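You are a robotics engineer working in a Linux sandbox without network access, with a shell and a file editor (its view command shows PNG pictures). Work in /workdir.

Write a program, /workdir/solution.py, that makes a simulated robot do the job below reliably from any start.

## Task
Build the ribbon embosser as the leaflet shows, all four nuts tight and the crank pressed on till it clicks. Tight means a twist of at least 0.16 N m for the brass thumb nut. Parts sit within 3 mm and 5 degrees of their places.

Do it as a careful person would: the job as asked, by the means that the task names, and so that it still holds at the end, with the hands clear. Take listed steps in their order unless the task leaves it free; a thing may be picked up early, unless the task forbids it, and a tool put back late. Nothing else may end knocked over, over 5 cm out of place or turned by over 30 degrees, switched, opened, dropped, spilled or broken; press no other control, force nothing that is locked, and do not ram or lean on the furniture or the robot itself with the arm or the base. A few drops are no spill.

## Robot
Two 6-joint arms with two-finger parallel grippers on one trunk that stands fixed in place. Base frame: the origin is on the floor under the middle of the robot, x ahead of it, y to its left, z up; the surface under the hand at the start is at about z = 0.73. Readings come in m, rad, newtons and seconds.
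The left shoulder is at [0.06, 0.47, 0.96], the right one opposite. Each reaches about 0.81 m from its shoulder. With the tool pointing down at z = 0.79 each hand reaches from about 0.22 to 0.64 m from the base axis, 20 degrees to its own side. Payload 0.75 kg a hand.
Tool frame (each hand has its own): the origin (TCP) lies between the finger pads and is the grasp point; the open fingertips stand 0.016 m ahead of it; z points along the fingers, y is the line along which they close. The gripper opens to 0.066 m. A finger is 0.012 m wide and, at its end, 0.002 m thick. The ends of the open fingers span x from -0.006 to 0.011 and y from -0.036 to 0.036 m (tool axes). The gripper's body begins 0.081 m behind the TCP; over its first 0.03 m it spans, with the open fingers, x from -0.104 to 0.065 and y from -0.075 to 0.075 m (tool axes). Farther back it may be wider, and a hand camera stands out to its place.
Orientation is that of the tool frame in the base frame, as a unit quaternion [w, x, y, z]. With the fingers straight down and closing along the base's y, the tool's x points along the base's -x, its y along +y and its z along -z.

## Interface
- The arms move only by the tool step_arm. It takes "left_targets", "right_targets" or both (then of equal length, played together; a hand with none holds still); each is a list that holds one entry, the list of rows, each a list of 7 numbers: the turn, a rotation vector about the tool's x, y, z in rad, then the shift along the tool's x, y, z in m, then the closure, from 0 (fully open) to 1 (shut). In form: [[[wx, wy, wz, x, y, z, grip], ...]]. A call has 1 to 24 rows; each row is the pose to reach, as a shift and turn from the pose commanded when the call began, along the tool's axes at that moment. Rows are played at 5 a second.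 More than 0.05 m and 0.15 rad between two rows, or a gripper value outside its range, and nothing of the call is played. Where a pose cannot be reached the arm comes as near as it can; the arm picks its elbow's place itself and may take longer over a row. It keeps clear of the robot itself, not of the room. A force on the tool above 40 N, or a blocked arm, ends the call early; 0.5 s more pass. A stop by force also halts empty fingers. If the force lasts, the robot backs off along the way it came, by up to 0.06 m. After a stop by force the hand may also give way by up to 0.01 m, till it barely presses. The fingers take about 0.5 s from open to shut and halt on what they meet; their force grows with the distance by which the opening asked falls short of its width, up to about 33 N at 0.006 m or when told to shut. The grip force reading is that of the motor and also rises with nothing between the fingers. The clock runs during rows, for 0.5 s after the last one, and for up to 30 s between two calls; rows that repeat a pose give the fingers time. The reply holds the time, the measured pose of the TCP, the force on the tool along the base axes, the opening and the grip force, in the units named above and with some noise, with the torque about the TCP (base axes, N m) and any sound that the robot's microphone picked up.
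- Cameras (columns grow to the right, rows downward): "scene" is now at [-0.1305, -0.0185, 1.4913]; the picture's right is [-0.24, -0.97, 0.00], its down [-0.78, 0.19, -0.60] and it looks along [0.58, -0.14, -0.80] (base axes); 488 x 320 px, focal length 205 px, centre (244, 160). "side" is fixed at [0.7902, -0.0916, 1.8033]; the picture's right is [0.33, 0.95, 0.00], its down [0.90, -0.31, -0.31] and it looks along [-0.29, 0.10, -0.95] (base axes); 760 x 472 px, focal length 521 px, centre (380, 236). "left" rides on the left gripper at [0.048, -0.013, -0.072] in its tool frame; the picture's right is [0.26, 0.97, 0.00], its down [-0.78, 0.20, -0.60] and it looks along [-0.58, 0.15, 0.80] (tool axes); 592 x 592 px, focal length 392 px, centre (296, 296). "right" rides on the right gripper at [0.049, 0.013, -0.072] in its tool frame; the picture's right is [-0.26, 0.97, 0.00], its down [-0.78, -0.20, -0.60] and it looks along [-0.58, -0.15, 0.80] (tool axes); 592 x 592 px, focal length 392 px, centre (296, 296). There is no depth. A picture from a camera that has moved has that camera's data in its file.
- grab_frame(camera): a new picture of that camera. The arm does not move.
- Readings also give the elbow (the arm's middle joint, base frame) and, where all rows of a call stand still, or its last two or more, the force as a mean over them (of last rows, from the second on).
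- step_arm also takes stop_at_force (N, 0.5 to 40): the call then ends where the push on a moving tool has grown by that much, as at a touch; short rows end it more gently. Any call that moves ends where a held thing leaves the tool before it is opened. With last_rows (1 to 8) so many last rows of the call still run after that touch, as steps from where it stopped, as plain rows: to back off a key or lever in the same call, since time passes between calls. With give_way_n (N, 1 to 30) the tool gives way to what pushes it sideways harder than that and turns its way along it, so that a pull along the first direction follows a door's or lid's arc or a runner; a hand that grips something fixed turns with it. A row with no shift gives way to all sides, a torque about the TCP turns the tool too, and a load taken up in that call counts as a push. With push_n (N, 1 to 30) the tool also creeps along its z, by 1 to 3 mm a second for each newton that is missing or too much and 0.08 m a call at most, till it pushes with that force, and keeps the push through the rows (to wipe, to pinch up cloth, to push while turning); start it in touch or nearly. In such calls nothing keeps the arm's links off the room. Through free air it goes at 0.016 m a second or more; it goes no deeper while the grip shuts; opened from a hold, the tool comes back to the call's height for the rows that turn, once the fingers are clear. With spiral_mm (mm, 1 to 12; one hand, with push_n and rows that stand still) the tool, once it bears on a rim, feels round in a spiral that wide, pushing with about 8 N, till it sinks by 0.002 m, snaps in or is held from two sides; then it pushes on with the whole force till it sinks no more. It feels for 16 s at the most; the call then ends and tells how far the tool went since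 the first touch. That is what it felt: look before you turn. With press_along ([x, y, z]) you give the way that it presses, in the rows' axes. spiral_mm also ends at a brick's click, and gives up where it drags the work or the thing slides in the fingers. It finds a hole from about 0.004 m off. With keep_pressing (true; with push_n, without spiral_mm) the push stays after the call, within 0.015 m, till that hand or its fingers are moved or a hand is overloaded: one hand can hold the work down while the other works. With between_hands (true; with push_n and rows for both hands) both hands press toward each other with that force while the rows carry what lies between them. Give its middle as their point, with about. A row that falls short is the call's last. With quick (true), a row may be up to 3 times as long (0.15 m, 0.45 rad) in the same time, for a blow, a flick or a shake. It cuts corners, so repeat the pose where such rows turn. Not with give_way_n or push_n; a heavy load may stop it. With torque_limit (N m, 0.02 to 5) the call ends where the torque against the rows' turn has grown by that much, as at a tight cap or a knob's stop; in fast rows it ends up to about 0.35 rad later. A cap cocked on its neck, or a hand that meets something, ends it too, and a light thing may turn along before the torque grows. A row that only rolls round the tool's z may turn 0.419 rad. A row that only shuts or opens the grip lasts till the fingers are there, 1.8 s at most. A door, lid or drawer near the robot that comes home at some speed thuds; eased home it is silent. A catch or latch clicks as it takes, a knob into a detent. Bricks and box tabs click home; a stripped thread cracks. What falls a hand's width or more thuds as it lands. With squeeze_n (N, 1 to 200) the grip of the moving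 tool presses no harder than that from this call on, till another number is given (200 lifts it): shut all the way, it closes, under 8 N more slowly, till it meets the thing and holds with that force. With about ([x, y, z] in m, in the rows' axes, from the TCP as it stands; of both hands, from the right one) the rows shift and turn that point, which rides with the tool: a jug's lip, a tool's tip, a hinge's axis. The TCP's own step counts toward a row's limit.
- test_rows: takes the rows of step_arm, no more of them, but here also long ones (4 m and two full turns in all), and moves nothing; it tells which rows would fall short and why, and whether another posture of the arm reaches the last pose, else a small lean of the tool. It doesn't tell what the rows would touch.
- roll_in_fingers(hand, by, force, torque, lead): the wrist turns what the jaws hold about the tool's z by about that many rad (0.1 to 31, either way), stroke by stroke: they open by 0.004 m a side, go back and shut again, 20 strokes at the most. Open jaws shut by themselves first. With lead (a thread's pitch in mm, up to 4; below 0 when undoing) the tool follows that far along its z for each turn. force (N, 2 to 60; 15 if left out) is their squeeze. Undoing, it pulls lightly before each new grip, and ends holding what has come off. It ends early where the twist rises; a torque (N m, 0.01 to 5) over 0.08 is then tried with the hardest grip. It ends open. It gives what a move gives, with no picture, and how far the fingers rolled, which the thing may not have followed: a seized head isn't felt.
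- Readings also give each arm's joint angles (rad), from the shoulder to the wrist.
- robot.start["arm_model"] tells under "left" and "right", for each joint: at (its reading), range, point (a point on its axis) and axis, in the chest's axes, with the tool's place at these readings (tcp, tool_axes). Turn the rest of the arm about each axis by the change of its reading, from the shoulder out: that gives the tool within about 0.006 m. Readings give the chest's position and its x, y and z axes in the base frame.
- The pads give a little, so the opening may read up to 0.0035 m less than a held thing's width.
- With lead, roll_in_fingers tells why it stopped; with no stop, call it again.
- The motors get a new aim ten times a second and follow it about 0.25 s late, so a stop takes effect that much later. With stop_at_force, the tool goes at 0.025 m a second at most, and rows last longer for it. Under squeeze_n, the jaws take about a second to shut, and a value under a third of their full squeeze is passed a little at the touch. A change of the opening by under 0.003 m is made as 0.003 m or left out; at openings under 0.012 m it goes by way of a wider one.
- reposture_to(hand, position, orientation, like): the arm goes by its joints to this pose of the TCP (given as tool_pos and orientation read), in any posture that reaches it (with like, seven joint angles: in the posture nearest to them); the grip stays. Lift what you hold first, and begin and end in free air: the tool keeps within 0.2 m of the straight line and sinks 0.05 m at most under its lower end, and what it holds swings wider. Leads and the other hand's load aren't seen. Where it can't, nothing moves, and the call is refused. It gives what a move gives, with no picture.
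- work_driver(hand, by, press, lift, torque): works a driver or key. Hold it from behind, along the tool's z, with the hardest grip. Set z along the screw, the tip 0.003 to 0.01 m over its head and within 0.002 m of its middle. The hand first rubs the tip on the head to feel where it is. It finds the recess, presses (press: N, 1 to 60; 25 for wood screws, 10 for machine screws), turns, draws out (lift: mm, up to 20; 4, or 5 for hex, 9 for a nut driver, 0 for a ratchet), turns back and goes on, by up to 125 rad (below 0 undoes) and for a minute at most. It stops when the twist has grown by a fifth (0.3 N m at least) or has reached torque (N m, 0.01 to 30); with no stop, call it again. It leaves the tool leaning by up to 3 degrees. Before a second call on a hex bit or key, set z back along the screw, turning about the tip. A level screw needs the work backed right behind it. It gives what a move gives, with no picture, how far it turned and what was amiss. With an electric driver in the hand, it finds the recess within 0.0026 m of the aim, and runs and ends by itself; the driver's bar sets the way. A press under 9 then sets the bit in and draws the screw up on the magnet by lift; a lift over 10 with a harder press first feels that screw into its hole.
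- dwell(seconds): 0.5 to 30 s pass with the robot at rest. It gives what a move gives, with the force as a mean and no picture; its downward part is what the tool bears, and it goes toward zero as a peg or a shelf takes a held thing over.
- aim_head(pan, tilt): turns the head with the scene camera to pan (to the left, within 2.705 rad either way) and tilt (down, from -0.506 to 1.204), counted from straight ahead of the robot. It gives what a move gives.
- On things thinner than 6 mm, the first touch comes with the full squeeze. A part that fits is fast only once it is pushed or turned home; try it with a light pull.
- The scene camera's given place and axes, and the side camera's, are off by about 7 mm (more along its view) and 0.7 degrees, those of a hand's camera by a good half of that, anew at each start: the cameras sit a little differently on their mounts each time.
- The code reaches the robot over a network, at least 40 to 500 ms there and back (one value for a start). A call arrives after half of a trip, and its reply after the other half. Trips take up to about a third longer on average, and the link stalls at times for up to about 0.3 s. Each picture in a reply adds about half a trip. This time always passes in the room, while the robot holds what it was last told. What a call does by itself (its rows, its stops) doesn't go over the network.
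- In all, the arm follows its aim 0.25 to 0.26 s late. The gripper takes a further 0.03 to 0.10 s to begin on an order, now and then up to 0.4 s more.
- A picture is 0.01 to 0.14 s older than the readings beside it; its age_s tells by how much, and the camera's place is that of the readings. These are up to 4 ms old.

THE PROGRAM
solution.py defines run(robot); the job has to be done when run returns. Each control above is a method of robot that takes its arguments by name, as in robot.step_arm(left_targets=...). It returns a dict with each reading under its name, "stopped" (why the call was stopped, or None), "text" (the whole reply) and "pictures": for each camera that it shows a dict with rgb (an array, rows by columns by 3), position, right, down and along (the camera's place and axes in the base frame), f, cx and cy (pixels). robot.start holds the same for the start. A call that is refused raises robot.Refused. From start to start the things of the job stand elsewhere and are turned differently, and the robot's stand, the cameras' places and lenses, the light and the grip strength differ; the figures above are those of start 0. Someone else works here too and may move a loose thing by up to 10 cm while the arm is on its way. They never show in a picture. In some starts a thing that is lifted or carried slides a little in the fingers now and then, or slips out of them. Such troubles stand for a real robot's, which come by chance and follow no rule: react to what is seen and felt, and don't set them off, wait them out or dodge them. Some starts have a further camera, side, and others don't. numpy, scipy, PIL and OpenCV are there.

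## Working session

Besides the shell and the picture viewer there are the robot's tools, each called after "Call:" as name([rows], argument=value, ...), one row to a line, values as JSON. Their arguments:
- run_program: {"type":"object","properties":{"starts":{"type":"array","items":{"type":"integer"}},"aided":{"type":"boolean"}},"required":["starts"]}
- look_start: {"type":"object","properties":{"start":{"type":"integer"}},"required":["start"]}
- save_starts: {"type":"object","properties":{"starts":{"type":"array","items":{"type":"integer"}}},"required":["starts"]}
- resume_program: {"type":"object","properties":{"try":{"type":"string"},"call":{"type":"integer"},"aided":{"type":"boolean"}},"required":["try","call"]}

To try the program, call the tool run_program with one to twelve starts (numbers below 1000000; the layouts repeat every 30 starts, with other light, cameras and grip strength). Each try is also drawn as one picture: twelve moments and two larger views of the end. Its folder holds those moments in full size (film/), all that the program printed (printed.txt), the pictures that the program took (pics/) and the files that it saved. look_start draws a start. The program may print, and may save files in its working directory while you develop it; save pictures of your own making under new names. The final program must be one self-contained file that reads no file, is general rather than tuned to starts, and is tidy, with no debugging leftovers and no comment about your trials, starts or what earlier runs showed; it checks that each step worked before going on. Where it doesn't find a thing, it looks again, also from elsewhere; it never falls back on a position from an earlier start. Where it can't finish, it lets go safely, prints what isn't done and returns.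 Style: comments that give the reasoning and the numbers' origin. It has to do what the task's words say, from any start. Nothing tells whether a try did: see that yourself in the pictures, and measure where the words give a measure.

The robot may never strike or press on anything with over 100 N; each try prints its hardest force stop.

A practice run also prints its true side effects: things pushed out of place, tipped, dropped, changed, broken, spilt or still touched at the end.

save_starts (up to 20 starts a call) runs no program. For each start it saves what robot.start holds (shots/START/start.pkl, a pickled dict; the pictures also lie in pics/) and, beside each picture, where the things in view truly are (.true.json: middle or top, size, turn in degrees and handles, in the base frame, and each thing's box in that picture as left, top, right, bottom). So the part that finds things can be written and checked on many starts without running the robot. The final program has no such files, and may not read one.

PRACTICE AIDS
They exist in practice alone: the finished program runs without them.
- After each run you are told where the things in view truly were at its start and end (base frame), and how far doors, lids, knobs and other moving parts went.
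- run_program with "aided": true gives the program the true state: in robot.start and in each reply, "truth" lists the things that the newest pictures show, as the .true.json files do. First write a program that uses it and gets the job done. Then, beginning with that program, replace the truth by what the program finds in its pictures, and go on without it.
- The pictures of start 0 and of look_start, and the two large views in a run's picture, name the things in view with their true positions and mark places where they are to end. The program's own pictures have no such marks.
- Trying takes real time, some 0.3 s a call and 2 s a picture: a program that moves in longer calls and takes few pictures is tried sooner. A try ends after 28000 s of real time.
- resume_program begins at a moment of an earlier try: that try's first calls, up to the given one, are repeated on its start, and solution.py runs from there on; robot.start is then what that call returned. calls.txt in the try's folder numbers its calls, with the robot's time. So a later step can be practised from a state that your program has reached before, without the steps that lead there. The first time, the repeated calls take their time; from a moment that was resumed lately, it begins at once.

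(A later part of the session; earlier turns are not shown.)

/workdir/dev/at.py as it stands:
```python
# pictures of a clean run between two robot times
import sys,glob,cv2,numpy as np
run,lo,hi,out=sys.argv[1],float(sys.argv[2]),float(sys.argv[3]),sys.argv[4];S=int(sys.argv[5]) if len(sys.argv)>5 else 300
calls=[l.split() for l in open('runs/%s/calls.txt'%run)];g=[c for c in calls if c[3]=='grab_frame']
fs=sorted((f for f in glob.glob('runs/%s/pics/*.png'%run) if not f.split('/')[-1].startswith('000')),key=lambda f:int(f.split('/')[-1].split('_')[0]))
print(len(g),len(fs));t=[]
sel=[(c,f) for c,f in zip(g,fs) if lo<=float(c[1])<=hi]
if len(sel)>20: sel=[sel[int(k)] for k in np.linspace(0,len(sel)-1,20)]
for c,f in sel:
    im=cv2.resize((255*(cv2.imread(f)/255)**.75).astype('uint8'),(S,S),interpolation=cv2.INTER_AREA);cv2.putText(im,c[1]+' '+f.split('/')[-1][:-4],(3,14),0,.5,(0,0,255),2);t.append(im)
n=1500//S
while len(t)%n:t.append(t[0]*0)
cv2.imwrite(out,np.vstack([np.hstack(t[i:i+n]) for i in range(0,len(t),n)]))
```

```bash
cd /workdir; cat src/j_survey.py
```

```text
# ---------------------------------------------------------------- finding the loose parts

# Places to look at, in the frame's coordinates: the mat and a hand's width beside it, less frame and leaflet.
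CELLS = np.array([(x, y, 0) for x in range(MAT[0], 200, 20) for y in range(MAT[2] - 100, MAT[3] + 101, 20)
                  if (abs(x) > 75 or abs(y) > 90) and (x < 145 or abs(y) > 215)]) * MM

# A part that lies half on the 9 mm mat tips by up to 30 degrees, round the mat's edge or round an edge of
# its own that runs at a slant to it: (tilt, slant) in degrees.
LEANS = ((0, 0), (15, 0), (27, 0), (25, -40), (25, 40))
# One that has fallen may be propped on a cradle or on the frame, and then tips any way.
PROPS = tuple(itertools.product((14, 28), range(0, 360, 60)))


def well_seen(view, cameras, points, blocked):
    """Which points cameras like this view's see steeply, from near, and well inside the unblocked picture."""
    margin = cv2.distanceTransform(np.pad(1 - blocked[1:-1, 1:-1], 1).astype(np.uint8), cv2.DIST_L2, 3)
    rays = points - cameras[:, None, :3, 3]
    p, distance = rays @ cameras[:, :3, :3], np.linalg.norm(rays, axis=-1)
    return ((sample(margin, view.project(p)) * p[..., 2] / view.f > 22 * MM) & (distance < 0.38)
            & (-rays[..., 2] > np.sin(48 * DEG) * distance))


def ground(points):
    """The height of the frame's base plate, the mat or the table under points; all in the frame's coordinates."""
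    x, y = points[..., 0] / MM, np.abs(points[..., 1]) / MM
    return np.select([(np.abs(x) < 65) & (y < 81), (x > MAT[0] - 5) & (y < MAT[3])], [BASE_TOP, MAT_TOP], TABLE_TOP) * MM


def long_end_first(views, T, others):
    """How much the pictures speak for the brass roller's long end being where a pose has it, rather than opposite.

    That end scores from 0.3 up where it is and under 0.2 where it isn't, but it is too thin to
    count in a fit of the whole roller.
    """
    evidence = 0.0
    for view in views:
        seen = find(view, PLAIN.solid, T, spread(T, 1.5 * MM, 1 * DEG), others).pose
        for sign, U in ((1, seen), (-1, seen @ turn(np.pi * Z))):
            fit = Fit([view], LONG_END, U, spread(U, 0.5 * MM, 0.3 * DEG), [(PLAIN.solid, U), *others], reach=3, pitch=2)
            evidence += sign * (fit.score - 0.25) * fit.count
    return evidence


def tipped(kind, T):
    """Whether a pose is none in which a part rests by itself; a round part's rests are 15 degrees apart."""
    return kind.lying(T)[1] > 9 * DEG


def may_lean(frame, kind, T):
    """Whether a part there leans on something, or may do so on a side edge of the mat."""
    return tipped(kind, T) or -4 * MM < abs(apply(inv(frame) @ T, kind.middle)[1]) - MAT[3] * MM < kind.radius + 4 * MM


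def same_place(kind, T, other):
    return np.linalg.norm(apply(T, kind.middle) - apply(other, kind.middle)) < max(14 * MM, 0.5 * kind.radius)


def lying_prior(frame, kind, T, shift, angle):
    """How far a lying part may be from a pose: it keeps its tilt unless it leans on something."""
    shifts, angles = ([1, 1, 1], [1, 0.7, 1]) if may_lean(frame, kind, T) else ([1, 1, 0.5], [0.08, 0.08, 1])
    return spread(T, np.array(shifts) * shift, np.array(angles) * angle, frame[:3, :3])


def paints(view, frame):
    """Masks of the kit's colours.

    They are told by the logarithms of a pixel's colour over the mat's, which light and colour cast
    leave alone. In red over green and green over blue the table reads (0.17, 0.24), brass
    (0.25, 0.8), blue (-0.25, -0.45) and red (1, 0); black is at least 0.65 darker than the mat.
    """
    logs = np.log(cv2.blur(view.rgb, (3, 3)) + 4)
    uv = view.pixel(apply(frame, CELLS[np.abs(CELLS[:, 1]) < (MAT[3] - 15) * MM]))
    uv = uv[sample(view.free, uv) > 0.99]
    logs -= np.median(sample(logs, uv), 0) if len(uv) > 8 else np.median(logs[view.free > 0], 0)
    light, red, yellow = logs[..., 1], logs[..., 0] - logs[..., 1], logs[..., 1] - logs[..., 2]
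    grey = (np.abs(red) < 0.11) & (np.abs(yellow) < 0.15)
    return {"pale": grey & (light > -0.7), "black": grey & (light < -0.62), "red": red > 0.6,
            "blue": (yellow < -0.22) & (red < -0.1), "brass": (yellow > 0.55) & (red < 0.5),
            "teal": (red < -0.3) & (yellow > -0.15)}


class Search:
    """Finds the loose parts in a picture: those with a telling colour first, then the pale ones.

    The kinds that may have fallen are also looked for leaning, and on the frame's base plate.
    """

    def __init__(self, view, frame, built, known, fallen):
        self.view, self.frame, self.fixed, self.fallen, self.found = view, frame, [(FRAME, frame)] + built, fallen, []
        self.paints, self.open = paints(view, frame), view.free > 0
        self.rule_out(FRAME, frame)
        self.paints["teal"] &= self.open
        if fallen:
            self.open |= (view.cover(PLATE, frame) > 0) & (view.free > 0)
        for solid, T in [(UPRIGHTS, frame)] + built:
            self.rule_out(solid, T)
        self.in_sight = self.open.astype(np.float32)
        for thing in known:         # what is plainly still there needn't be searched for
            if self.sight(thing.kind, thing.pose) > 0.9 and not may_lean(frame, thing.kind, thing.pose):
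                fit = self.fitted(thing.kind, thing.pose)
                if fit.merit > 2.2:
                    self.accept([fit])
        v, u = np.indices(view.free.shape, np.float32)
        places = apply(inv(frame), view.on_level(np.stack([u, v], -1), frame[2, 3]))[..., :2] / MM
        x, y = places[..., 0], np.abs(places[..., 1])
        self.area = (x > MAT[0] - 12) & (x < 230) & (y < MAT[3] + 130) & ((x < 143) | (y > 218))
        for paint, kinds in (("red", [SPRING]), ("blue", [BLUE]), ("teal", [CRANK]), ("brass", [BRASS, NUT]), ("black", [PLAIN, BLACK])):
            self.explain(self.paints[paint], kinds)
        # A pale part shows by edges that no colour accounts for, or by being grey beside the mat.
        pale = cv2.erode(self.paints["pale"].astype(np.uint8), np.ones((7, 7))) > 0
        slope = np.linalg.norm(np.r_["-1", view.dx, view.dy], axis=2)
        sharp = slope - cv2.morphologyEx(slope, cv2.MORPH_OPEN, np.ones((7, 7)))        # unlike a shadow's rim
        edges = (sharp > 3.5 * view.grain) & (np.abs(y - MAT[3]) > 7)
        self.explain(pale & (edges | (y > MAT[3] + 7)), [TRAY, BAR, WHITE], gaps=11)
        view.edge_maps.clear()

    def rule_out(self, solid, T):
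        self.open &= cv2.dilate(self.view.cover(solid, T), np.ones((7, 7))) == 0

    def accept(self, fits):
        """Takes the first of the fits for true, and those of the same part that are nearly as good for its rivals."""
        best = fits[0]
        best.rivals = [fit.pose for fit in fits[:4] if fit.kind is best.kind and fit.score > 0.75 * best.score
                       and same_place(best.kind, fit.pose, best.pose)]
        self.found.append(best)
        self.rule_out(best.kind.solid, best.pose)

    def sight(self, kind, T):
        """The share of a part there that is in the picture and not behind the fingers or the frame."""
        return sample(self.in_sight, self.view.pixel(apply(T, kind.points))).mean()

    def explain(self, signs, kinds, gaps=5):
        """Fits parts of these kinds to the patches of a mask, the densest first, till none is left."""
        signs = signs & self.area
        for _ in range(14):
            patches = cv2.morphologyEx((signs & self.open).astype(np.uint8), cv2.MORPH_CLOSE, np.ones((gaps, gaps)))
            seed = cv2.minMaxLoc(cv2.blur(patches.astype(np.float32), (31, 31)) * patches)[3]
            scale = self.view.f * MM / apply(inv(self.view.camera), self.view.on_level(seed, self.frame[2, 3]))[2]
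            labels = cv2.connectedComponents(patches & cv2.circle(np.zeros_like(patches), seed, int(abs(60 * scale)), 1, -1))[1]
            patch = (labels == labels[seed[::-1]]) & (labels > 0)
            area = patch.sum() / scale ** 2         # in square mm
            if area < 50:
                return
            centre = np.argwhere(patch).mean(0)[::-1]
            possible = [kind for kind in kinds if area > min(0.25 * kind.least_area, 250)]
            fits = [fit for kind in possible for fit in self.candidates(kind, patch, centre, scale, False)]
            if not any(fit.score > 0.6 and fit.merit > 2.2 for fit in fits):
                for fit in (fit for kind in possible if kind in self.fallen for fit in self.candidates(kind, patch, centre, scale, True)):
                    fit.merit *= 0.8        # with its tilt free, a fit looks better than it is
                    fits.append(fit)
            fits.sort(key=lambda fit: -fit.merit)
            before = (patch & self.open).sum()
            if fits and fits[0].merit > 0.3:
                self.accept(fits)
            if (patch & self.open).sum() > 0.95 * before:
                signs &= ~patch

    def laid(self, kind, axes, pixel, tilted):
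        """The pose of a part so turned, in the frame's axes, that rests with its middle at a pixel."""
        T, height = self.frame @ pose(axes=axes), kind.radius / 2
        for _ in range(3):
            T[:3, 3] = self.view.on_level(pixel, self.frame[2, 3] + height) - T[:3, :3] @ kind.middle
            points = apply(inv(self.frame) @ T, np.r_[kind.middle[None], kind.solid.corners, kind.solid.points[::3]])
            height += ((ground(points) if tilted else ground(points[0])) - points[:, 2]).max()
        return T

    def candidates(self, kind, patch, centre, scale, propped):
        """Fits from the best few of all ways to lie, each shifted over the patch."""
        view, maps = self.view, self.view.edge_map(4)
        grow = 2 * int(scale * (28 if kind is TRAY else 20 if kind is CRANK else 9)) + 1       # how far its middle may be from a patch
        spots = np.argwhere(cv2.dilate(patch.astype(np.uint8), np.ones((grow, grow)))[::3, ::3])[:, ::-1] * 3
        place = apply(inv(self.frame), view.on_level(centre, self.frame[2, 3]))
        leans = LEANS if abs(abs(place[1]) - (MAT[3] + 12) * MM) < 35 * MM and kind.radius < 40 * MM else LEANS[:1]
        leans = PROPS if propped else leans
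        steps = int(np.ceil(kind.radius / MM * scale * 30 * DEG / 7))       # seven pixels apart at the rim
        ways = []
        for (tilt, slant), axes in itertools.product(leans, kind.lyings):
            lean = turn(-np.sign(place[1]) * tilt * DEG * apply(turn(slant * DEG * Z), X))[:3, :3]
            T = self.laid(kind, lean @ axes, centre, tilt)
            points, tangents = view.edges(kind.solid, T, pitch=max(3, kind.radius / (8 * MM)))
            if len(points) < 15:
                continue
            best = 0.0, None, None
            for yaw in ((np.arange(steps) + 0.5) / steps - 0.5) * 30 * DEG:
                turned_axes = lean @ turn(yaw * Z)[:3, :3] @ axes
                U = pose(apply(T, kind.middle), self.frame[:3, :3] @ turned_axes) @ pose(-kind.middle)
                uv = view.pixel(apply(U, points))
                way = view.pixel(apply(U, points + tangents * 0.1 * MM)) - uv
                direction = np.round(np.arctan2(way[:, 0], -way[:, 1]) * 8 / np.pi).astype(np.int32) % 8
                u, v = (np.clip((uv[:, k] - centre[k]).round().astype(np.int32) + spots[:, k, None].astype(np.int32), 0, size - 1)
                        for k, size in ((0, maps.shape[2]), (1, maps.shape[1])))
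                merit = maps.take((direction * maps.shape[1] + v) * maps.shape[2] + u).sum(1) / (len(points) + 15)
                if merit.max() > best[0]:
                    best = merit.max(), turned_axes, spots[merit.argmax()]
            if best[0]:
                ways.append((*best, tilt))
        for _, axes, spot, tilt in sorted(ways, key=lambda way: -way[0])[:3 + 2 * len(leans)]:
            yield self.fitted(kind, self.laid(kind, axes, spot.astype(float), tilt))

    def fitted(self, kind, T):
        """A fit with its merit, which is positive if enough edges agree that are its own, and the colour too."""
        view = self.view
        fit = Fit([view], kind.solid, T, lying_prior(self.frame, kind, T, 3 * MM, 6 * DEG), self.fixed, reach=5, pitch=2.5, worth=60)
        covered = (view.cover(kind.solid, fit.pose) > 0) & (self.in_sight > 0)
        rim = cv2.erode(covered.astype(np.uint8), np.ones((3, 3))) != covered
        colour = (covered & ~rim & self.paints[kind.paint] & self.open).sum() / max(1, (covered & ~rim).sum())
        own = (rim & self.open).sum() / max(1, rim.sum())
        fit.kind, fit.sight = kind, self.sight(kind, fit.pose)
        x, y, _ = apply(inv(self.frame) @ fit.pose, kind.middle) / MM
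        agreement = (fit.score + fit.weakest) / 2 * min(1, colour / kind.painted) * min(1, own / 0.92)
        fit.merit = (agreement - (0.36 if kind.paint == "pale" else 0.26)) * np.sqrt(fit.count) * (fit.sight > 0.4 and (x < 150 or abs(y) > 208))
        return fit


class Surveyor(Bench):
    def overlook(self, arm, need):
        """Takes the picture that shows most of the cells in need of a look, and lessens their need.

        Returns None where little is to be gained.
        """
        cells, view = apply(self.frame, CELLS), arm.last_view
        swivel, lean, roll, height = self.dice.uniform([-1, 0, -2.5, 0.17], [1, 0.7, 2.5, 0.23], (2500, 4)).T
        places = cells[self.dice.choice(len(cells), len(roll), p=need / need.sum())] + np.outer(height, Z)
        tools = spins(2, arm.bearing(places) + swivel) @ spins(1, -lean) @ DOWN @ spins(2, roll)
        tools[:, :3, 3] = places - np.c_[((tools @ arm.mount)[:, :2, 2] * height[:, None]), np.zeros(len(roll))]
        q = arm.joints(tools)
        good = (strain(q) < 0.7) & self.relief().clear(tools, finger_points(FULL_OPENING)[::4], 2)
        if not good.any():
            return None
        q, cameras = q[good], tools[good] @ arm.mount
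        gain = well_seen(view, cameras, cells, view.cover(fingers(FULL_OPENING), view.hand[1])) @ need
        best = np.argmax(gain * (1 - 0.03 * np.abs(q - arm.q).sum(1)))
        if gain[best] < 12:
            return None
        arm.opening = FULL_OPENING
        self.travel(arm, q[best])
        view = arm.look()
        need[well_seen(view, view.camera[None], cells, np.maximum(1 - view.free, view.cover(FRAME, self.frame)))[0]] *= 0.1
        return view

    def loose(self, kind=None):
        return [t for t in self.things if t.seat is None and kind in (None, t.kind)
                and not any(arm.held and arm.held[0] is t for arm in self.arms)]

    def follow_mat(self, arm, view=None):
        """The mat slides under a hard push, with all that is on it; the frame shows how far it has."""
        view = view or self.look_at(arm, apply(self.frame, 0.08 * Z), 0.27, 60 * DEG)
        prior = spread(self.frame, np.array([6, 6, 0.3]) * MM, np.array([0.05, 0.05, 1.5]) * DEG)
        fit = find(view, FRAME, self.frame, prior, self.in_the_way(arm), worth=200)
        self.frame_in_doubt = fit.score < 0.36 or fit.count < 120
        distance, angle = apart(self.frame, fit.pose)
        if not self.frame_in_doubt and distance + 0.07 * angle > 2 * MM:        # more than the calibration's error
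            for thing in self.loose():
                if ground(apply(inv(self.frame), thing.middle)) > (TABLE_TOP + 1) * MM:
                    thing.pose = fit.pose @ inv(self.frame) @ thing.pose
            self.frame = fit.pose

    def take_in(self, view, fallen):
        """Lets a picture vote on which parts lie where."""
        search, confirmed = Search(view, self.frame, self.built(), self.loose(), fallen), []
        for fit in search.found:
            same = [t for t in self.loose(fit.kind) if same_place(fit.kind, t.pose, fit.pose)]
            confirmed += same
            if fit.sight > 0.75:
                thing = same[0] if same else Thing(fit.kind, fit.pose)
                if not same:
                    self.things.append(thing)
                    confirmed.append(thing)
                if fit.merit > max((merit for merit, _ in thing.guesses), default=0):
                    thing.pose = fit.pose
                thing.votes += fit.merit
                thing.guesses += [(fit.merit * 0.8 ** k, T) for k, T in enumerate(fit.rivals)]
        for thing in self.loose():
            sight = search.sight(thing.kind, thing.pose) * (np.linalg.norm(thing.middle - view.camera[:3, 3]) < 0.4)
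            if sight > 0.7:
                thing.views.append(view.cut_out(apply(thing.pose, thing.kind.points)))
            if sight > 0.95 and thing not in confirmed:
                thing.votes -= 1.5

    def neighbours(self, thing, frame=None):
        """What may hide a part of this thing; shifted along with the frame if that is seen elsewhere."""
        near = [(solid, T) for solid, T in self.placed([thing]) + [(FRAME, self.frame)]
                if np.linalg.norm(apply(T, solid.corners).mean(0) - thing.middle) < 0.14]
        return near if frame is None else [(solid, frame @ inv(self.frame) @ T) for solid, T in near]

    def take_stock(self):
        """Keeps as many of each kind as the kit has, and gives each the pose that suits all its pictures best."""
        for kind in KINDS:
            wanted = kind.count - sum(t.kind is kind for t in self.things) + len(self.loose(kind))
            ranked = sorted(self.loose(kind), key=lambda t: -t.votes)
            self.things = [t for t in self.things if t not in ranked or (t in ranked[:wanted] and t.votes > 1)]
        for thing in self.loose():
            if thing.guesses and thing.views:
                kind, guesses = thing.kind, []
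                for _, T in sorted(thing.guesses, key=lambda guess: -guess[0]):
                    if all(apart(kind.nearest(T, U), U)[1] > 9 * DEG for U in guesses):
                        guesses.append(T)
                fits = [Fit(thing.views[-5:], kind.solid, T, lying_prior(self.frame, kind, T, 4 * MM, 10 * DEG),
                            self.neighbours(thing), reach=7, worth=60) for T in guesses[:6]]
                thing.pose = max(fits, key=lambda fit: fit.score * (0.93 if tipped(kind, fit.pose) else 1)).pose
                if kind is BRASS and long_end_first(thing.views, thing.pose, self.neighbours(thing)) < 0:
                    thing.pose = thing.pose @ turn(np.pi * Z)

    def survey(self, near=None, fallen=()):
        """Looks round a place, or else over the whole bench, until every part of the kit is accounted for."""
        for thing in self.loose():
            thing.votes = min(thing.votes, 3)
        for attempt in range(3):
            wanted = np.ones(len(CELLS), bool)
            if near is not None and attempt == 0:
                wanted = np.linalg.norm((apply(self.frame, CELLS) - near)[:, :2], axis=1) < 0.13
            for arm in sorted(self.arms, key=self.is_parked):
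                need = np.where(wanted & (CELLS[:, 1] * arm.sign > -0.01), 1, 1e-6)
                for _ in range(7):
                    view = self.overlook(arm, need)
                    if view is None:
                        break
                    self.take_in(view, fallen)
                # How a part leans shows only when it is seen from a second side.
                for thing in self.loose():
                    if thing.guesses and thing.votes > 1 and may_lean(self.frame, thing.kind, thing.pose) and thing.middle[1] * arm.sign > 0:
                        with contextlib.suppress(Trouble):
                            self.take_in(self.look_at(arm, thing.middle, 0.17, 45 * DEG, self.dice.uniform(-0.5, 0.5)), fallen)
            self.take_stock()
            fallen = [kind for kind in KINDS if sum(t.kind is kind for t in self.things) < kind.count]
            if not fallen:
                break
        for thing in self.things:
            thing.views, thing.guesses = [], []
```

```bash
cd /workdir; export OMP_NUM_THREADS=1; python3 dev/at.py 050_start482 250 330 /tmp/a.png 375; python3 dev/at.py 050_start472 1300 1470 /tmp/b.png 300; ls runs/050_start472/pics | tail -3; ls runs/050_start472/film
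```

```text
349 349
262 262
846_left.png
928_left.json
928_left.png
00_0s.png
01_113s.png
02_337s.png
03_1005s.png
04_1528s.png
05_2316s.png
06_3155s.png
07_3881s.png
08_4769s.png
09_6493s.png
10_7975s.png
11_9609s.png
```

View /tmp/a.png

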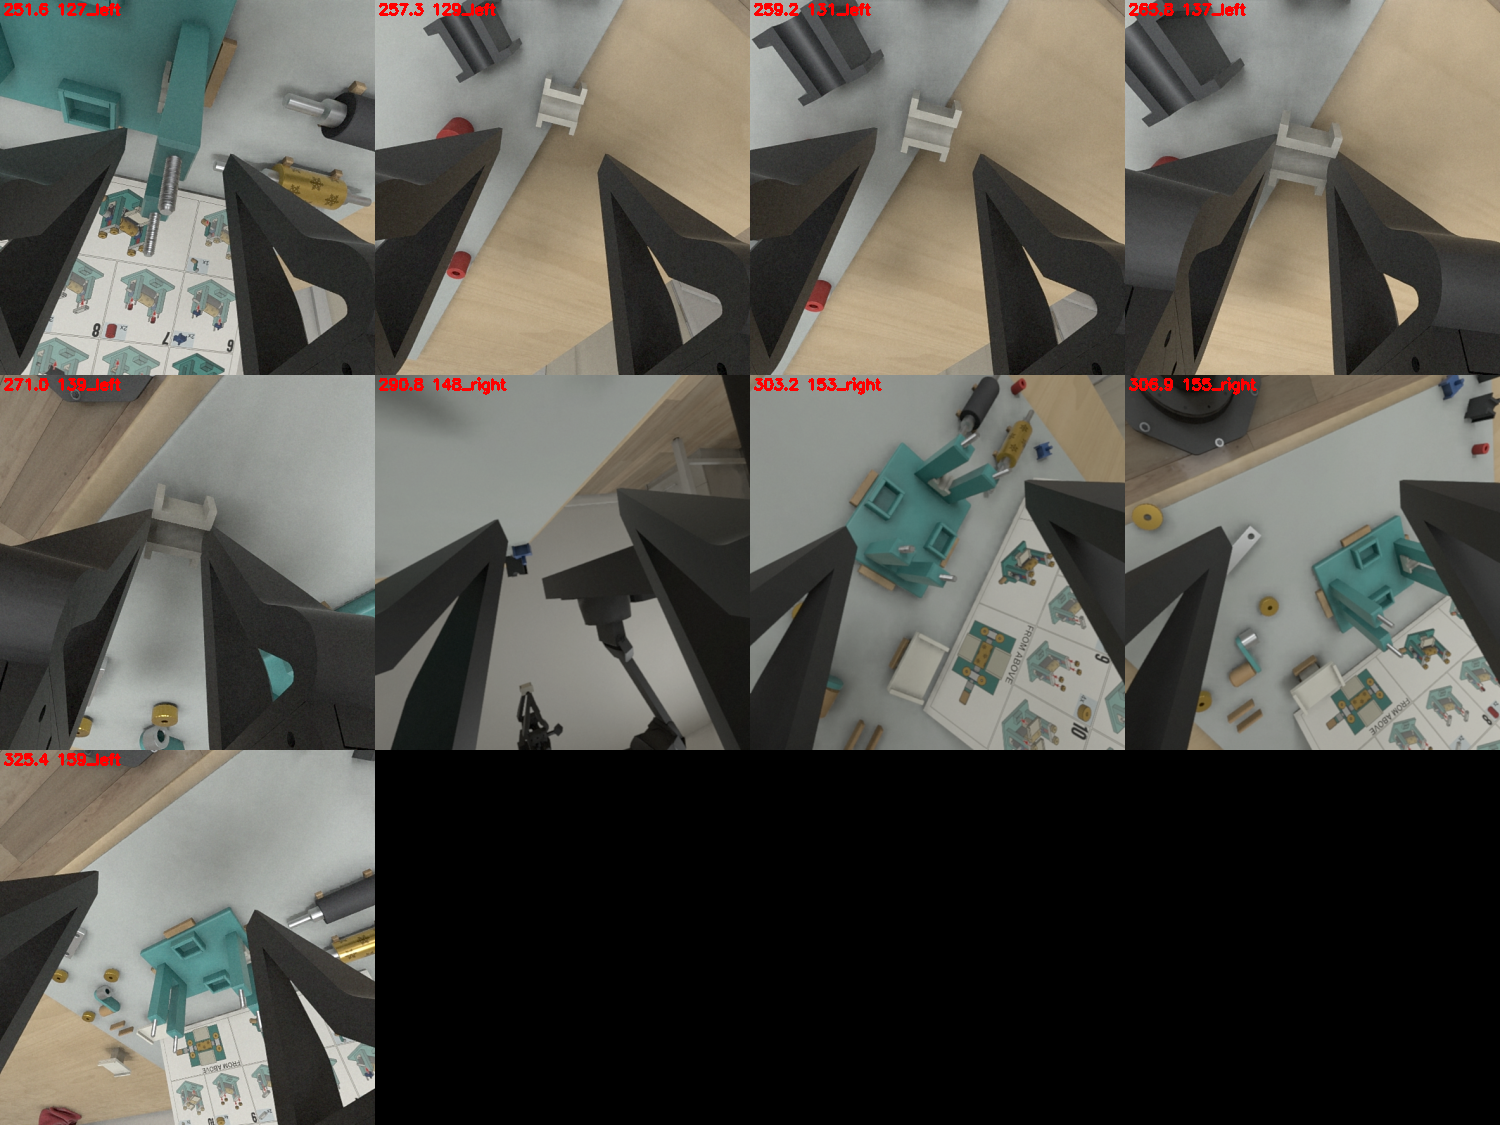

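View /tmp/b.png

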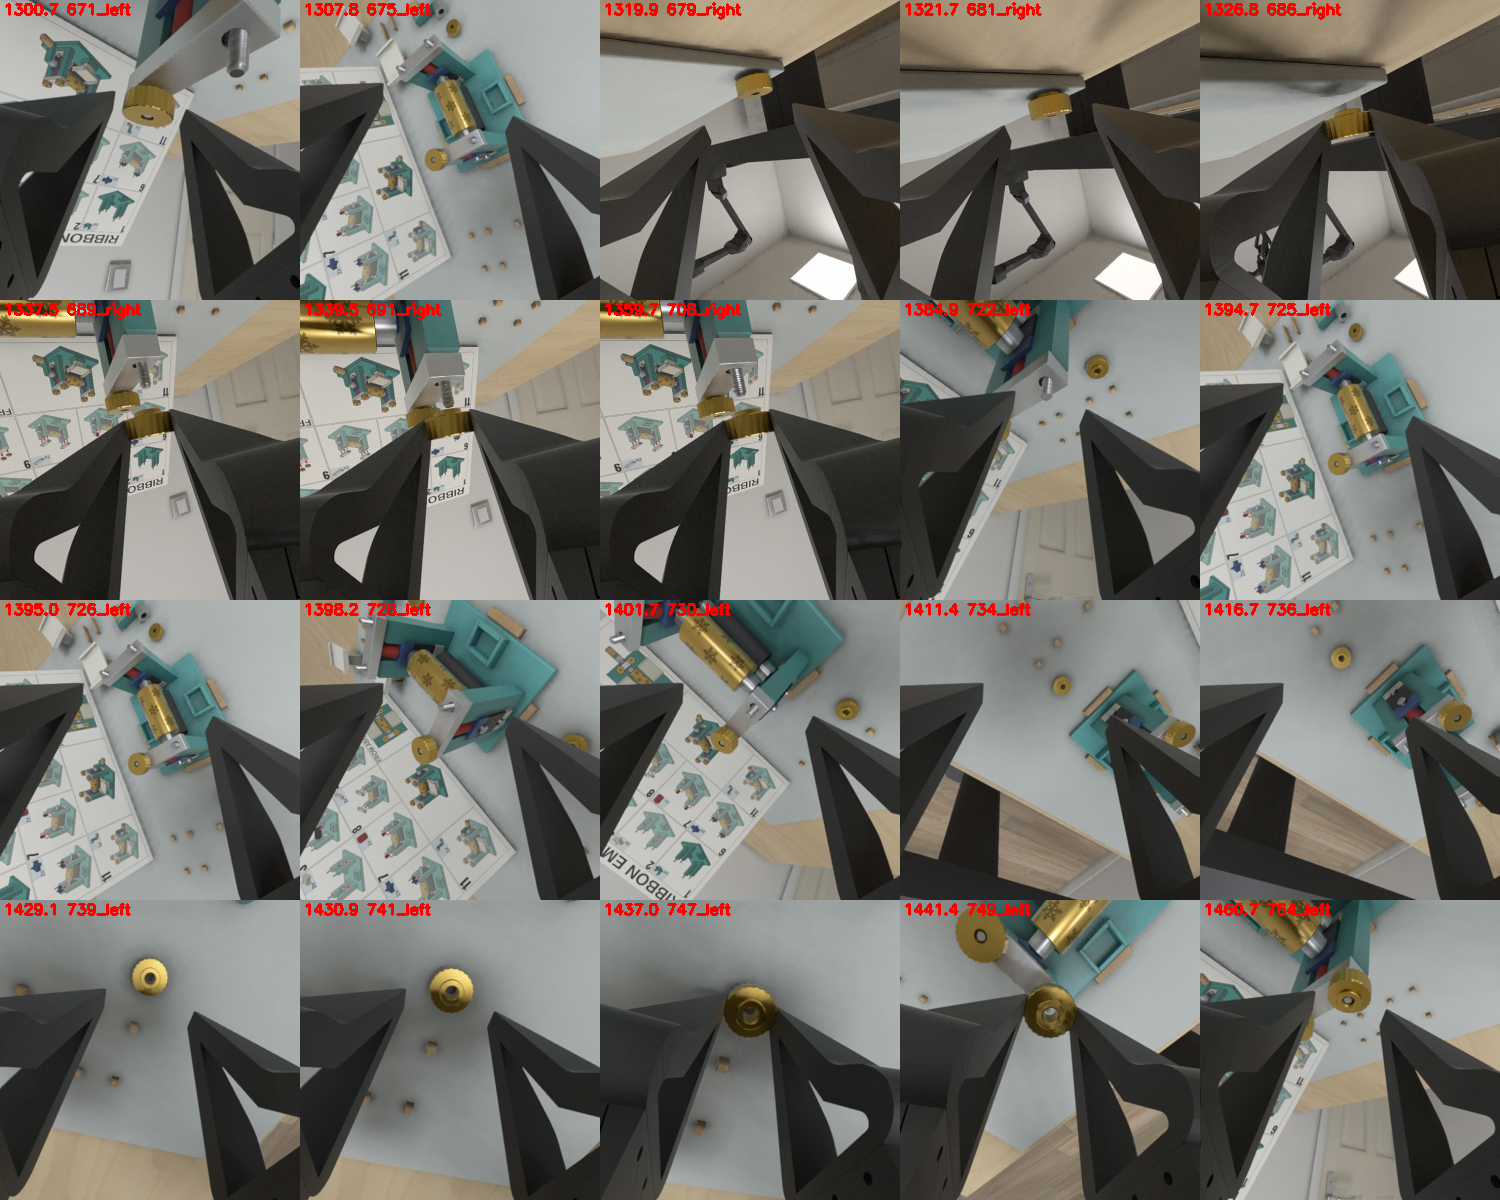

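```bash
cd /workdir; cat src/e_kit.py; python3 -c "
import cv2,numpy as np
a=cv2.imread('runs/050_start482/pics/148_right.png')[440:592,180:330];b=cv2.imread('runs/050_start482/pics/137_left.png')[150:350,190:390];c=cv2.imread('runs/050_start482/pics/139_left.png')[150:350,190:390]
d=cv2.imread('runs/050_start472/pics/739_left.png')[80:230,220:370];e=cv2.imread('runs/050_start472/pics/741_left.png')[100:250,220:370];f=cv2.imread('runs/050_start472/pics/764_left.png')[110:260,220:370]
r=lambda x:cv2.resize((255*(x/255)**.7).astype('uint8'),(400,400),interpolation=cv2.INTER_CUBIC)
cv2.imwrite('/tmp/a.png',np.vstack([np.hstack([r(a),r(b),r(c)]),np.hstack([r(d),r(e),r(f)])]))"
```

```text
# ---------------------------------------------------------------- the kit
# Sizes in mm, fitted to close pictures. Every part's own axes are those of the frame when it is in
# its seat: x along the ribbon's way, y along the rollers, z up.

POST_Y, POST_TOP, STUD_X, STUD_TOP, SLOT_FLOOR = 62.0, 107.8, 24.0, 131.1, 24.9
BASE_TOP, SOCKET_X, SOCKET_FLOOR, SOCKET_TOP = 10.7, 46.1, 12.6, 24.1
MAT_TOP, TABLE_TOP = -0.6, -9.6         # in the frame's own coordinates
MAT = (-210, 320, -319, 319)            # its least and greatest x and y
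NEAR_CRADLE = pose(np.array([-7, 211.5, 16.2]) * MM)      # four pegs on the mat, between which the black roller comes


def frame_pieces():
    yield block(65.3, 81.6, 0, BASE_TOP, bevel=1.5)
    for j in (-1, 1):
        yield block(10, 8, BASE_TOP, SLOT_FLOOR, (0, j * POST_Y))
        yield skin([[(j * SOCKET_X + a * x, b * y, z) for a, b in ((1, 1), (-1, 1), (-1, -1), (1, -1))]
                    for x, y, z in ((10.7, 16.2, BASE_TOP), (16, 20.1, BASE_TOP),
                                    (16, 20.1, SOCKET_TOP), (10.7, 16.2, SOCKET_TOP))], closed=True)
        for i in (-1, 1):
            yield block(10.95, 8, BASE_TOP, POST_TOP, (i * 20.95, j * POST_Y), bevel=2)
            yield turned([(0, POST_TOP), (2.85, POST_TOP), (2.85, STUD_TOP - 1.5), (1.65, STUD_TOP), (0, STUD_TOP)],
                         (i * STUD_X, j * POST_Y), sides=12)


def bearing_pieces(height, upper_groove, lower_groove):
    """A block between two flanges that straddle the posts, with half-round grooves for the shafts."""
    a = np.linspace(np.pi, 0, 9)
    depth = np.r_[0, 5.4 * np.sin(a), 0]
    return [slab(np.r_[-half, 5.4 * np.cos(a), half], depth * lower_groove, height - depth * upper_groove, y0, y1)
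            for half, y0, y1 in ((14, -11.7, -8.66), (9.5, -8.66, 8.66), (14, 8.66, 11.7))]


def tube(bore, radius, height, sunk=1.2):
    """A ring, its bore countersunk at both ends."""
    return turned([(bore + sunk, 0), (radius, 0), (radius, height), (bore + sunk, height), (bore, height - sunk), (bore, sunk)])


def roller_piece(right_end):
    return along_y(turned([(0, -right_end), (4.95, -right_end), (4.95, -47), (9, -47), (9, -34.8), (16.8, -34.8),
                           (16.8, 34.8), (9, 34.8), (9, 47), (4.95, 47), (4.95, 76.5), (0, 76.5)]))


def crank_pieces():
    """Hub, arm and handle; the bore opens to +y and the arm points along x."""
    a = np.linspace(0, np.pi / 2, 7)
    half = 10.7 * np.r_[np.sin(a), np.cos(a)]
    return [along_y(tube(5, 11, 18.3)), slab(np.r_[-10.7 * np.cos(a), 42 + 10.7 * np.sin(a)], -half, half, -5.4, 0),
            along_y(turned([(0, -39), (8.5, -39), (11, -36.5), (11, -6.4), (0, -6.4)])) + [42, 0, 0]]


def pinches(tips, closing, width, ahead, degrees, bite=0.0, cost=0.0, firm=True):
    """Grips as (tool pose, width, cost, firm), with the fingertips bite mm beyond a point.

    The fingers point along ahead, turned round the closing line by each of the angles. A grip that
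    isn't firm will do to move a part, but not to seat it.
    """
    for angle, y in itertools.product(degrees, (closing, -closing)):
        z = apply(turn(angle * DEG * closing), ahead)
        yield pose((np.array(tips) + bite * z) * MM, np.c_[np.cross(y, z), y, z]) @ pose(-TIP), width * MM, cost, firm


def table_grips():
    """A feed table is gripped by a rail, for the frame is in the way of any grip across it."""
    # From the side: one finger lies over the rail, its tip nearly on the plate, the other under the plate's edge.
    # The line between the rail's corners leans by 23 degrees; a grip that is pitched far beyond that rolls it over.
    for pitch, x, angle in itertools.product(np.array([28, 34, 40]) * DEG, (-22, -11, 0, 11, 22),
                                             (-45, -30, -22, -19, -16, -13, -7, 0, 7, 13, 16, 19, 22, 30, 45)):
        ahead, closing = np.array([0, np.cos(pitch), -np.sin(pitch)]), np.array([0, np.sin(pitch), np.cos(pitch)])
        beyond = min(5.5 / np.sin(pitch + TAPER) - 4.9 * abs(np.sin(angle * DEG)), 8)     # past the rail's inner edge
        width = np.array([0, 4.6, 11]) @ closing
        if x * angle >= 0 or abs(x) < 20 or abs(angle) < 25:
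            yield pinches(np.array([x, -31.4, 48.4]) - width / 2 * closing + beyond * ahead, closing, width, ahead, [angle],
                          cost=0.3 + abs(angle) / 80 + abs(x) / 60 + abs(pitch - 37 * DEG))
    # From above by the rail's two faces, or right across; and, for one that has tipped, by the plate or the foot.
    for x, angle in itertools.product((-15, 0, 15), range(-60, 61, 15)):
        yield pinches((x, 33.7, 43.2 + 4.9 * abs(np.sin(angle * DEG))), Y, 4.6, -Z, [angle], cost=0.8 + abs(angle) / 120, firm=False)
    yield pinches((0, 0, 40), X, 48, -Z, range(-75, 76, 15), 4, cost=0.2, firm=False)
    yield pinches((17, 0, 39.9), Z, 5, -X, range(-45, 46, 15), cost=0.6, firm=False)
    yield pinches((0, 0, 15), X, 20, Z, range(-60, 61, 15), cost=0.4)
    yield pinches((0, 0, 15), Y, 30, Z, range(-75, 76, 15), cost=0.4)


def half_turns(axis, centre=(0, 0, 0)):
    return np.array([np.eye(4), turn(np.pi * axis, np.array(centre) * MM)])


def combined(first, second):
    return (first[:, None] @ second).reshape(-1, 4, 4)


class Kind:
    """A sort of part: its shape, the turns that leave it looking the same, how it rests and is gripped."""

    def __init__(self, name, count, paint, painted, pieces, symmetries, grips, holes=(), weight=0.0):
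        """painted is the share of its picture that can be counted on to show its paint; weight is in N."""
        self.name, self.count, self.paint, self.painted, self.weight = name, count, paint, painted, weight
        self.solid, self.symmetries = Solid(pieces, holes), symmetries
        volumes = np.linalg.det(self.solid.triangles)
        self.middle = volumes @ self.solid.triangles.sum(1) / 4 / volumes.sum()
        self.radius = np.linalg.norm(self.solid.corners - self.middle, axis=1).max()
        self.points = thinned(self.solid.points, 6 * MM)
        kept, known = [], np.zeros((0, 4, 4))
        for grip in itertools.chain(*grips):        # one grip stands for all that the symmetries make of it
            clear = cdist(apply(grip[0], BODY_POINTS), self.points).min() > 12 * MM
            if clear and not (np.abs(known - grip[0]).max((1, 2)) < 1e-4).any():
                kept.append(grip)
                known = np.r_[known, symmetries @ grip[0]]
        poses, self.widths, self.grip_costs, self.firm = (np.array(column) for column in zip(*kept))
        self.grips = symmetries @ poses[:, None]    # by grip and symmetry
        self.rests = list(self._rests())
        self.steady = [side for side, rest in enumerate(self.rests) if min(angle for angle, *_ in self.brinks(rest)) > 13 * DEG]
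        self.least_area = painted * min(ConvexHull(apply(T, self.solid.corners)[:, :2]).volume for T in self.rests) / MM ** 2
        self.lyings = []                            # its axes in each rest, every 30 degrees, without look-alikes
        for T in combined(spins(2, np.arange(0, 360, 30) * DEG), np.array(self.rests)):
            if not any(((T @ symmetries)[:, :3, :3] * axes).sum((1, 2)).max() > 2.98 for axes in self.lyings):
                self.lyings.append(T[:3, :3])

    def _rests(self):
        """The poses in which it lies on the plane z = 0, with its middle over the origin."""
        planes, known = ConvexHull(self.solid.corners).equations, np.zeros((0, 3))
        depths = -(planes[:, :3] @ self.middle + planes[:, 3])
        for k in np.argsort(planes[:, 2]):          # upright first
            down = planes[k, :3]
            stable = (planes[:, :3] @ (self.middle + depths[k] * down) + planes[:, 3]).max() < 0.01 * MM
            if stable and depths[k] < 2.5 * depths.min() and not (known @ down > np.cos(12 * DEG)).any():
                known = np.r_[known, self.symmetries[:, :3, :3] @ down]
                yield pose(depths[k] * Z) @ turn(swing(-down, Z)) @ pose(-self.middle)

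    def brinks(self, rest):
        """For each edge that it rests on: the angle at which it would topple over that edge, the axis, and a point on it."""
        corners, height = apply(rest, self.solid.corners), apply(rest, self.middle)[2]
        for x, y, offset in ConvexHull(corners[corners[:, 2] < 0.3 * MM, :2]).equations:
            yield np.arctan2(-offset, height), np.array([-y, x, 0]), -offset * np.array([x, y, 0])

    def lying(self, T):
        """The number of the rest that is most like a pose, and by what angle the pose is tipped out of it."""
        cosines = [(self.symmetries[:, :3, :3] @ rest[2, :3] @ T[2, :3]).max() for rest in self.rests]
        return int(np.argmax(cosines)), np.arccos(min(max(cosines), 1))

    def nearest(self, T, other):
        """Of the poses that look like T, the one turned most like the other."""
        poses = T @ self.symmetries
        return poses[np.argmax((poses[:, :3, :3] * other[:3, :3]).sum((1, 2)))]


ROUND = range(0, 360, 10)
SPINS = np.arange(24) * 15 * DEG


def bearing_grips(height, levels):
    """By the flat faces, which stay outside the posts, or by the ends of a flange, to stand it up."""
    return [*(pinches((0, 0, z), Y, 23.4, -Z, ROUND, cost=0.15 * k) for k, z in enumerate(levels)),
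            pinches((0, 10.2, height / 2), X, 28, -Y, range(-60, 61, 10), 1, cost=0.5)]


def roller_grips():
    """Round the drum, the tips well past its middle so that it can't drop out."""
    return [pinches((0, y, 0), X, 33, -Z, [angle], bite, cost=abs(angle) / 60 + cost) for angle in range(-50, 51, 10)
            for y, bite, cost in ((0, 7, 0), (0, 3.5, 0.4), (15, 3.5, 0.8))]


def crank_grips():
    """By the handle, from either side, and leaning away from the arm, which will come to stand beside the fingers.

    To be moved it may also be held less leaning, or by the hub.
    """
    for spin, lean in itertools.product((-20, -10, 0, 10, 20, 160, 170, 180, 190, 200), np.arange(-20, 41, 10) * DEG):
        closing, ahead = apply(turn(spin * DEG * Y), np.array([X, (0, np.sin(lean), -np.cos(lean))]))
        yield pinches((42, -22, 0), closing, 22, ahead, [0], 2.5, abs(np.sin(spin * DEG)), firm=lean > 15 * DEG)
    yield pinches((0, 10, 0), X, 22, -Y, range(-105, 106, 15), 2.5, 0.6, firm=False)
    yield pinches((0, 10, 0), Z, 22, -Y, range(-60, 61, 15), 2.5, 0.6, firm=False)


FRAME = Solid(list(frame_pieces()), spacing=1.5)
UPRIGHTS = Solid(list(frame_pieces())[1:], spacing=20)              # the frame less its base plate,
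PLATE = Solid([block(60, 76, 0, BASE_TOP)], spacing=20)             # and the plate less its rim
LONG_END = Solid([along_y(rod(4.95, -98.4, -79))])                  # of the brass roller's shaft: what the other end lacks
# What stands round the frame: the mat, the four cleats, and the leaflet that leans back by 32 degrees.
SURROUNDINGS = Solid([block((MAT[1] - MAT[0]) / 2, MAT[3], TABLE_TOP, MAT_TOP, ((MAT[0] + MAT[1]) / 2, 0)),
                      *(block(4.7, 25, MAT_TOP, 6, (i * 71.4, 0)) for i in (-1, 1)),
                      *(block(25, 4.7, MAT_TOP, 6, (0, j * 85.8)) for j in (-1, 1)),
                      slab(np.linspace(153, 320, 31), MAT_TOP, np.linspace(5, 272, 31), -208, 208)], spacing=20)
WHITE = Kind("white lower bearing", 2, "pale", 0.8, bearing_pieces(13.9, 1, 0), half_turns(Z), bearing_grips(13.9, (6.5,)))
BLACK = Kind("black middle bearing", 2, "black", 0.75, bearing_pieces(34, 1, 1), combined(half_turns(Z), half_turns(Y, (0, 0, 17))),
             bearing_grips(34, (17, 22)))
BLUE = Kind("blue upper bearing", 2, "blue", 0.7, bearing_pieces(13.7, 0, 1)
            + [turned([(0, 13.7), (2.9, 13.7), (2.9, 24.6), (1.7, 25.8), (0, 25.8)], sides=16)],
            half_turns(Z), bearing_grips(13.7, (7.5,)))
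PLAIN = Kind("black plain roller", 1, "black", 0.5, [roller_piece(76.5)], combined(spins(1, SPINS), half_turns(Z)), roller_grips(),
             weight=2.0)
BRASS = Kind("brass pattern roller", 1, "brass", 0.4, [roller_piece(98.4)], spins(1, SPINS), roller_grips(), weight=5.0)
SPRING = Kind("red spring", 2, "red", 0.65, [tube(3.4, 8.4, 19.8)], combined(spins(2, SPINS), half_turns(Y, (0, 0, 9.9))),
              [pinches((0, 0, z), Y, 17, -Z, ROUND, cost=cost) for z, cost in ((15.5, 0), (13, 0.3))])
BAR = Kind("bridge bar", 2, "pale", 0.75, [block(32.8, 8.8, 0, 10.4)], combined(half_turns(Z), half_turns(Y, (0, 0, 5.2))),
           [pinches((0, 0, 5.2), Y, 18, -Z, [a for a in ROUND if not 60 < a % 180 < 120]),
            pinches((0, 0, 5.2), Z, 11, Y, range(-45, 46, 15), cost=0.3), pinches((0, -3, 5.2), Z, 11, Y, (-15, 0, 15), cost=0.5)],
           holes=[rod(3.8, 0, 10.4, (i * STUD_X, 0)) for i in (-1, 1)])
NUT = Kind("thumb nut", 4, "brass", 0.55, [tube(3.2, 12.25, 12.6, sunk=0.1)], combined(spins(2, SPINS), half_turns(Y, (0, 0, 6.3))),
           [pinches((0, 0, 6.3), Y, 25, -Z, ROUND, bite, cost) for bite, cost in ((3, 0), (1, 0.3))])
TRAY = Kind("feed table", 2, "pale", 0.8, [block(10.1, 15, 0, 37.4), block(23.8, 36, 37.4, 42.4)]
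            + [block(23.8, 2.3, 42.4, 48.4, (0, j * 33.7)) for j in (-1, 1)], half_turns(Z), table_grips())
CRANK = Kind("crank", 1, "teal", 0.15, crank_pieces(), np.eye(4)[None], crank_grips())
KINDS = (WHITE, BLACK, BLUE, PLAIN, BRASS, SPRING, BAR, NUT, TRAY, CRANK)
```

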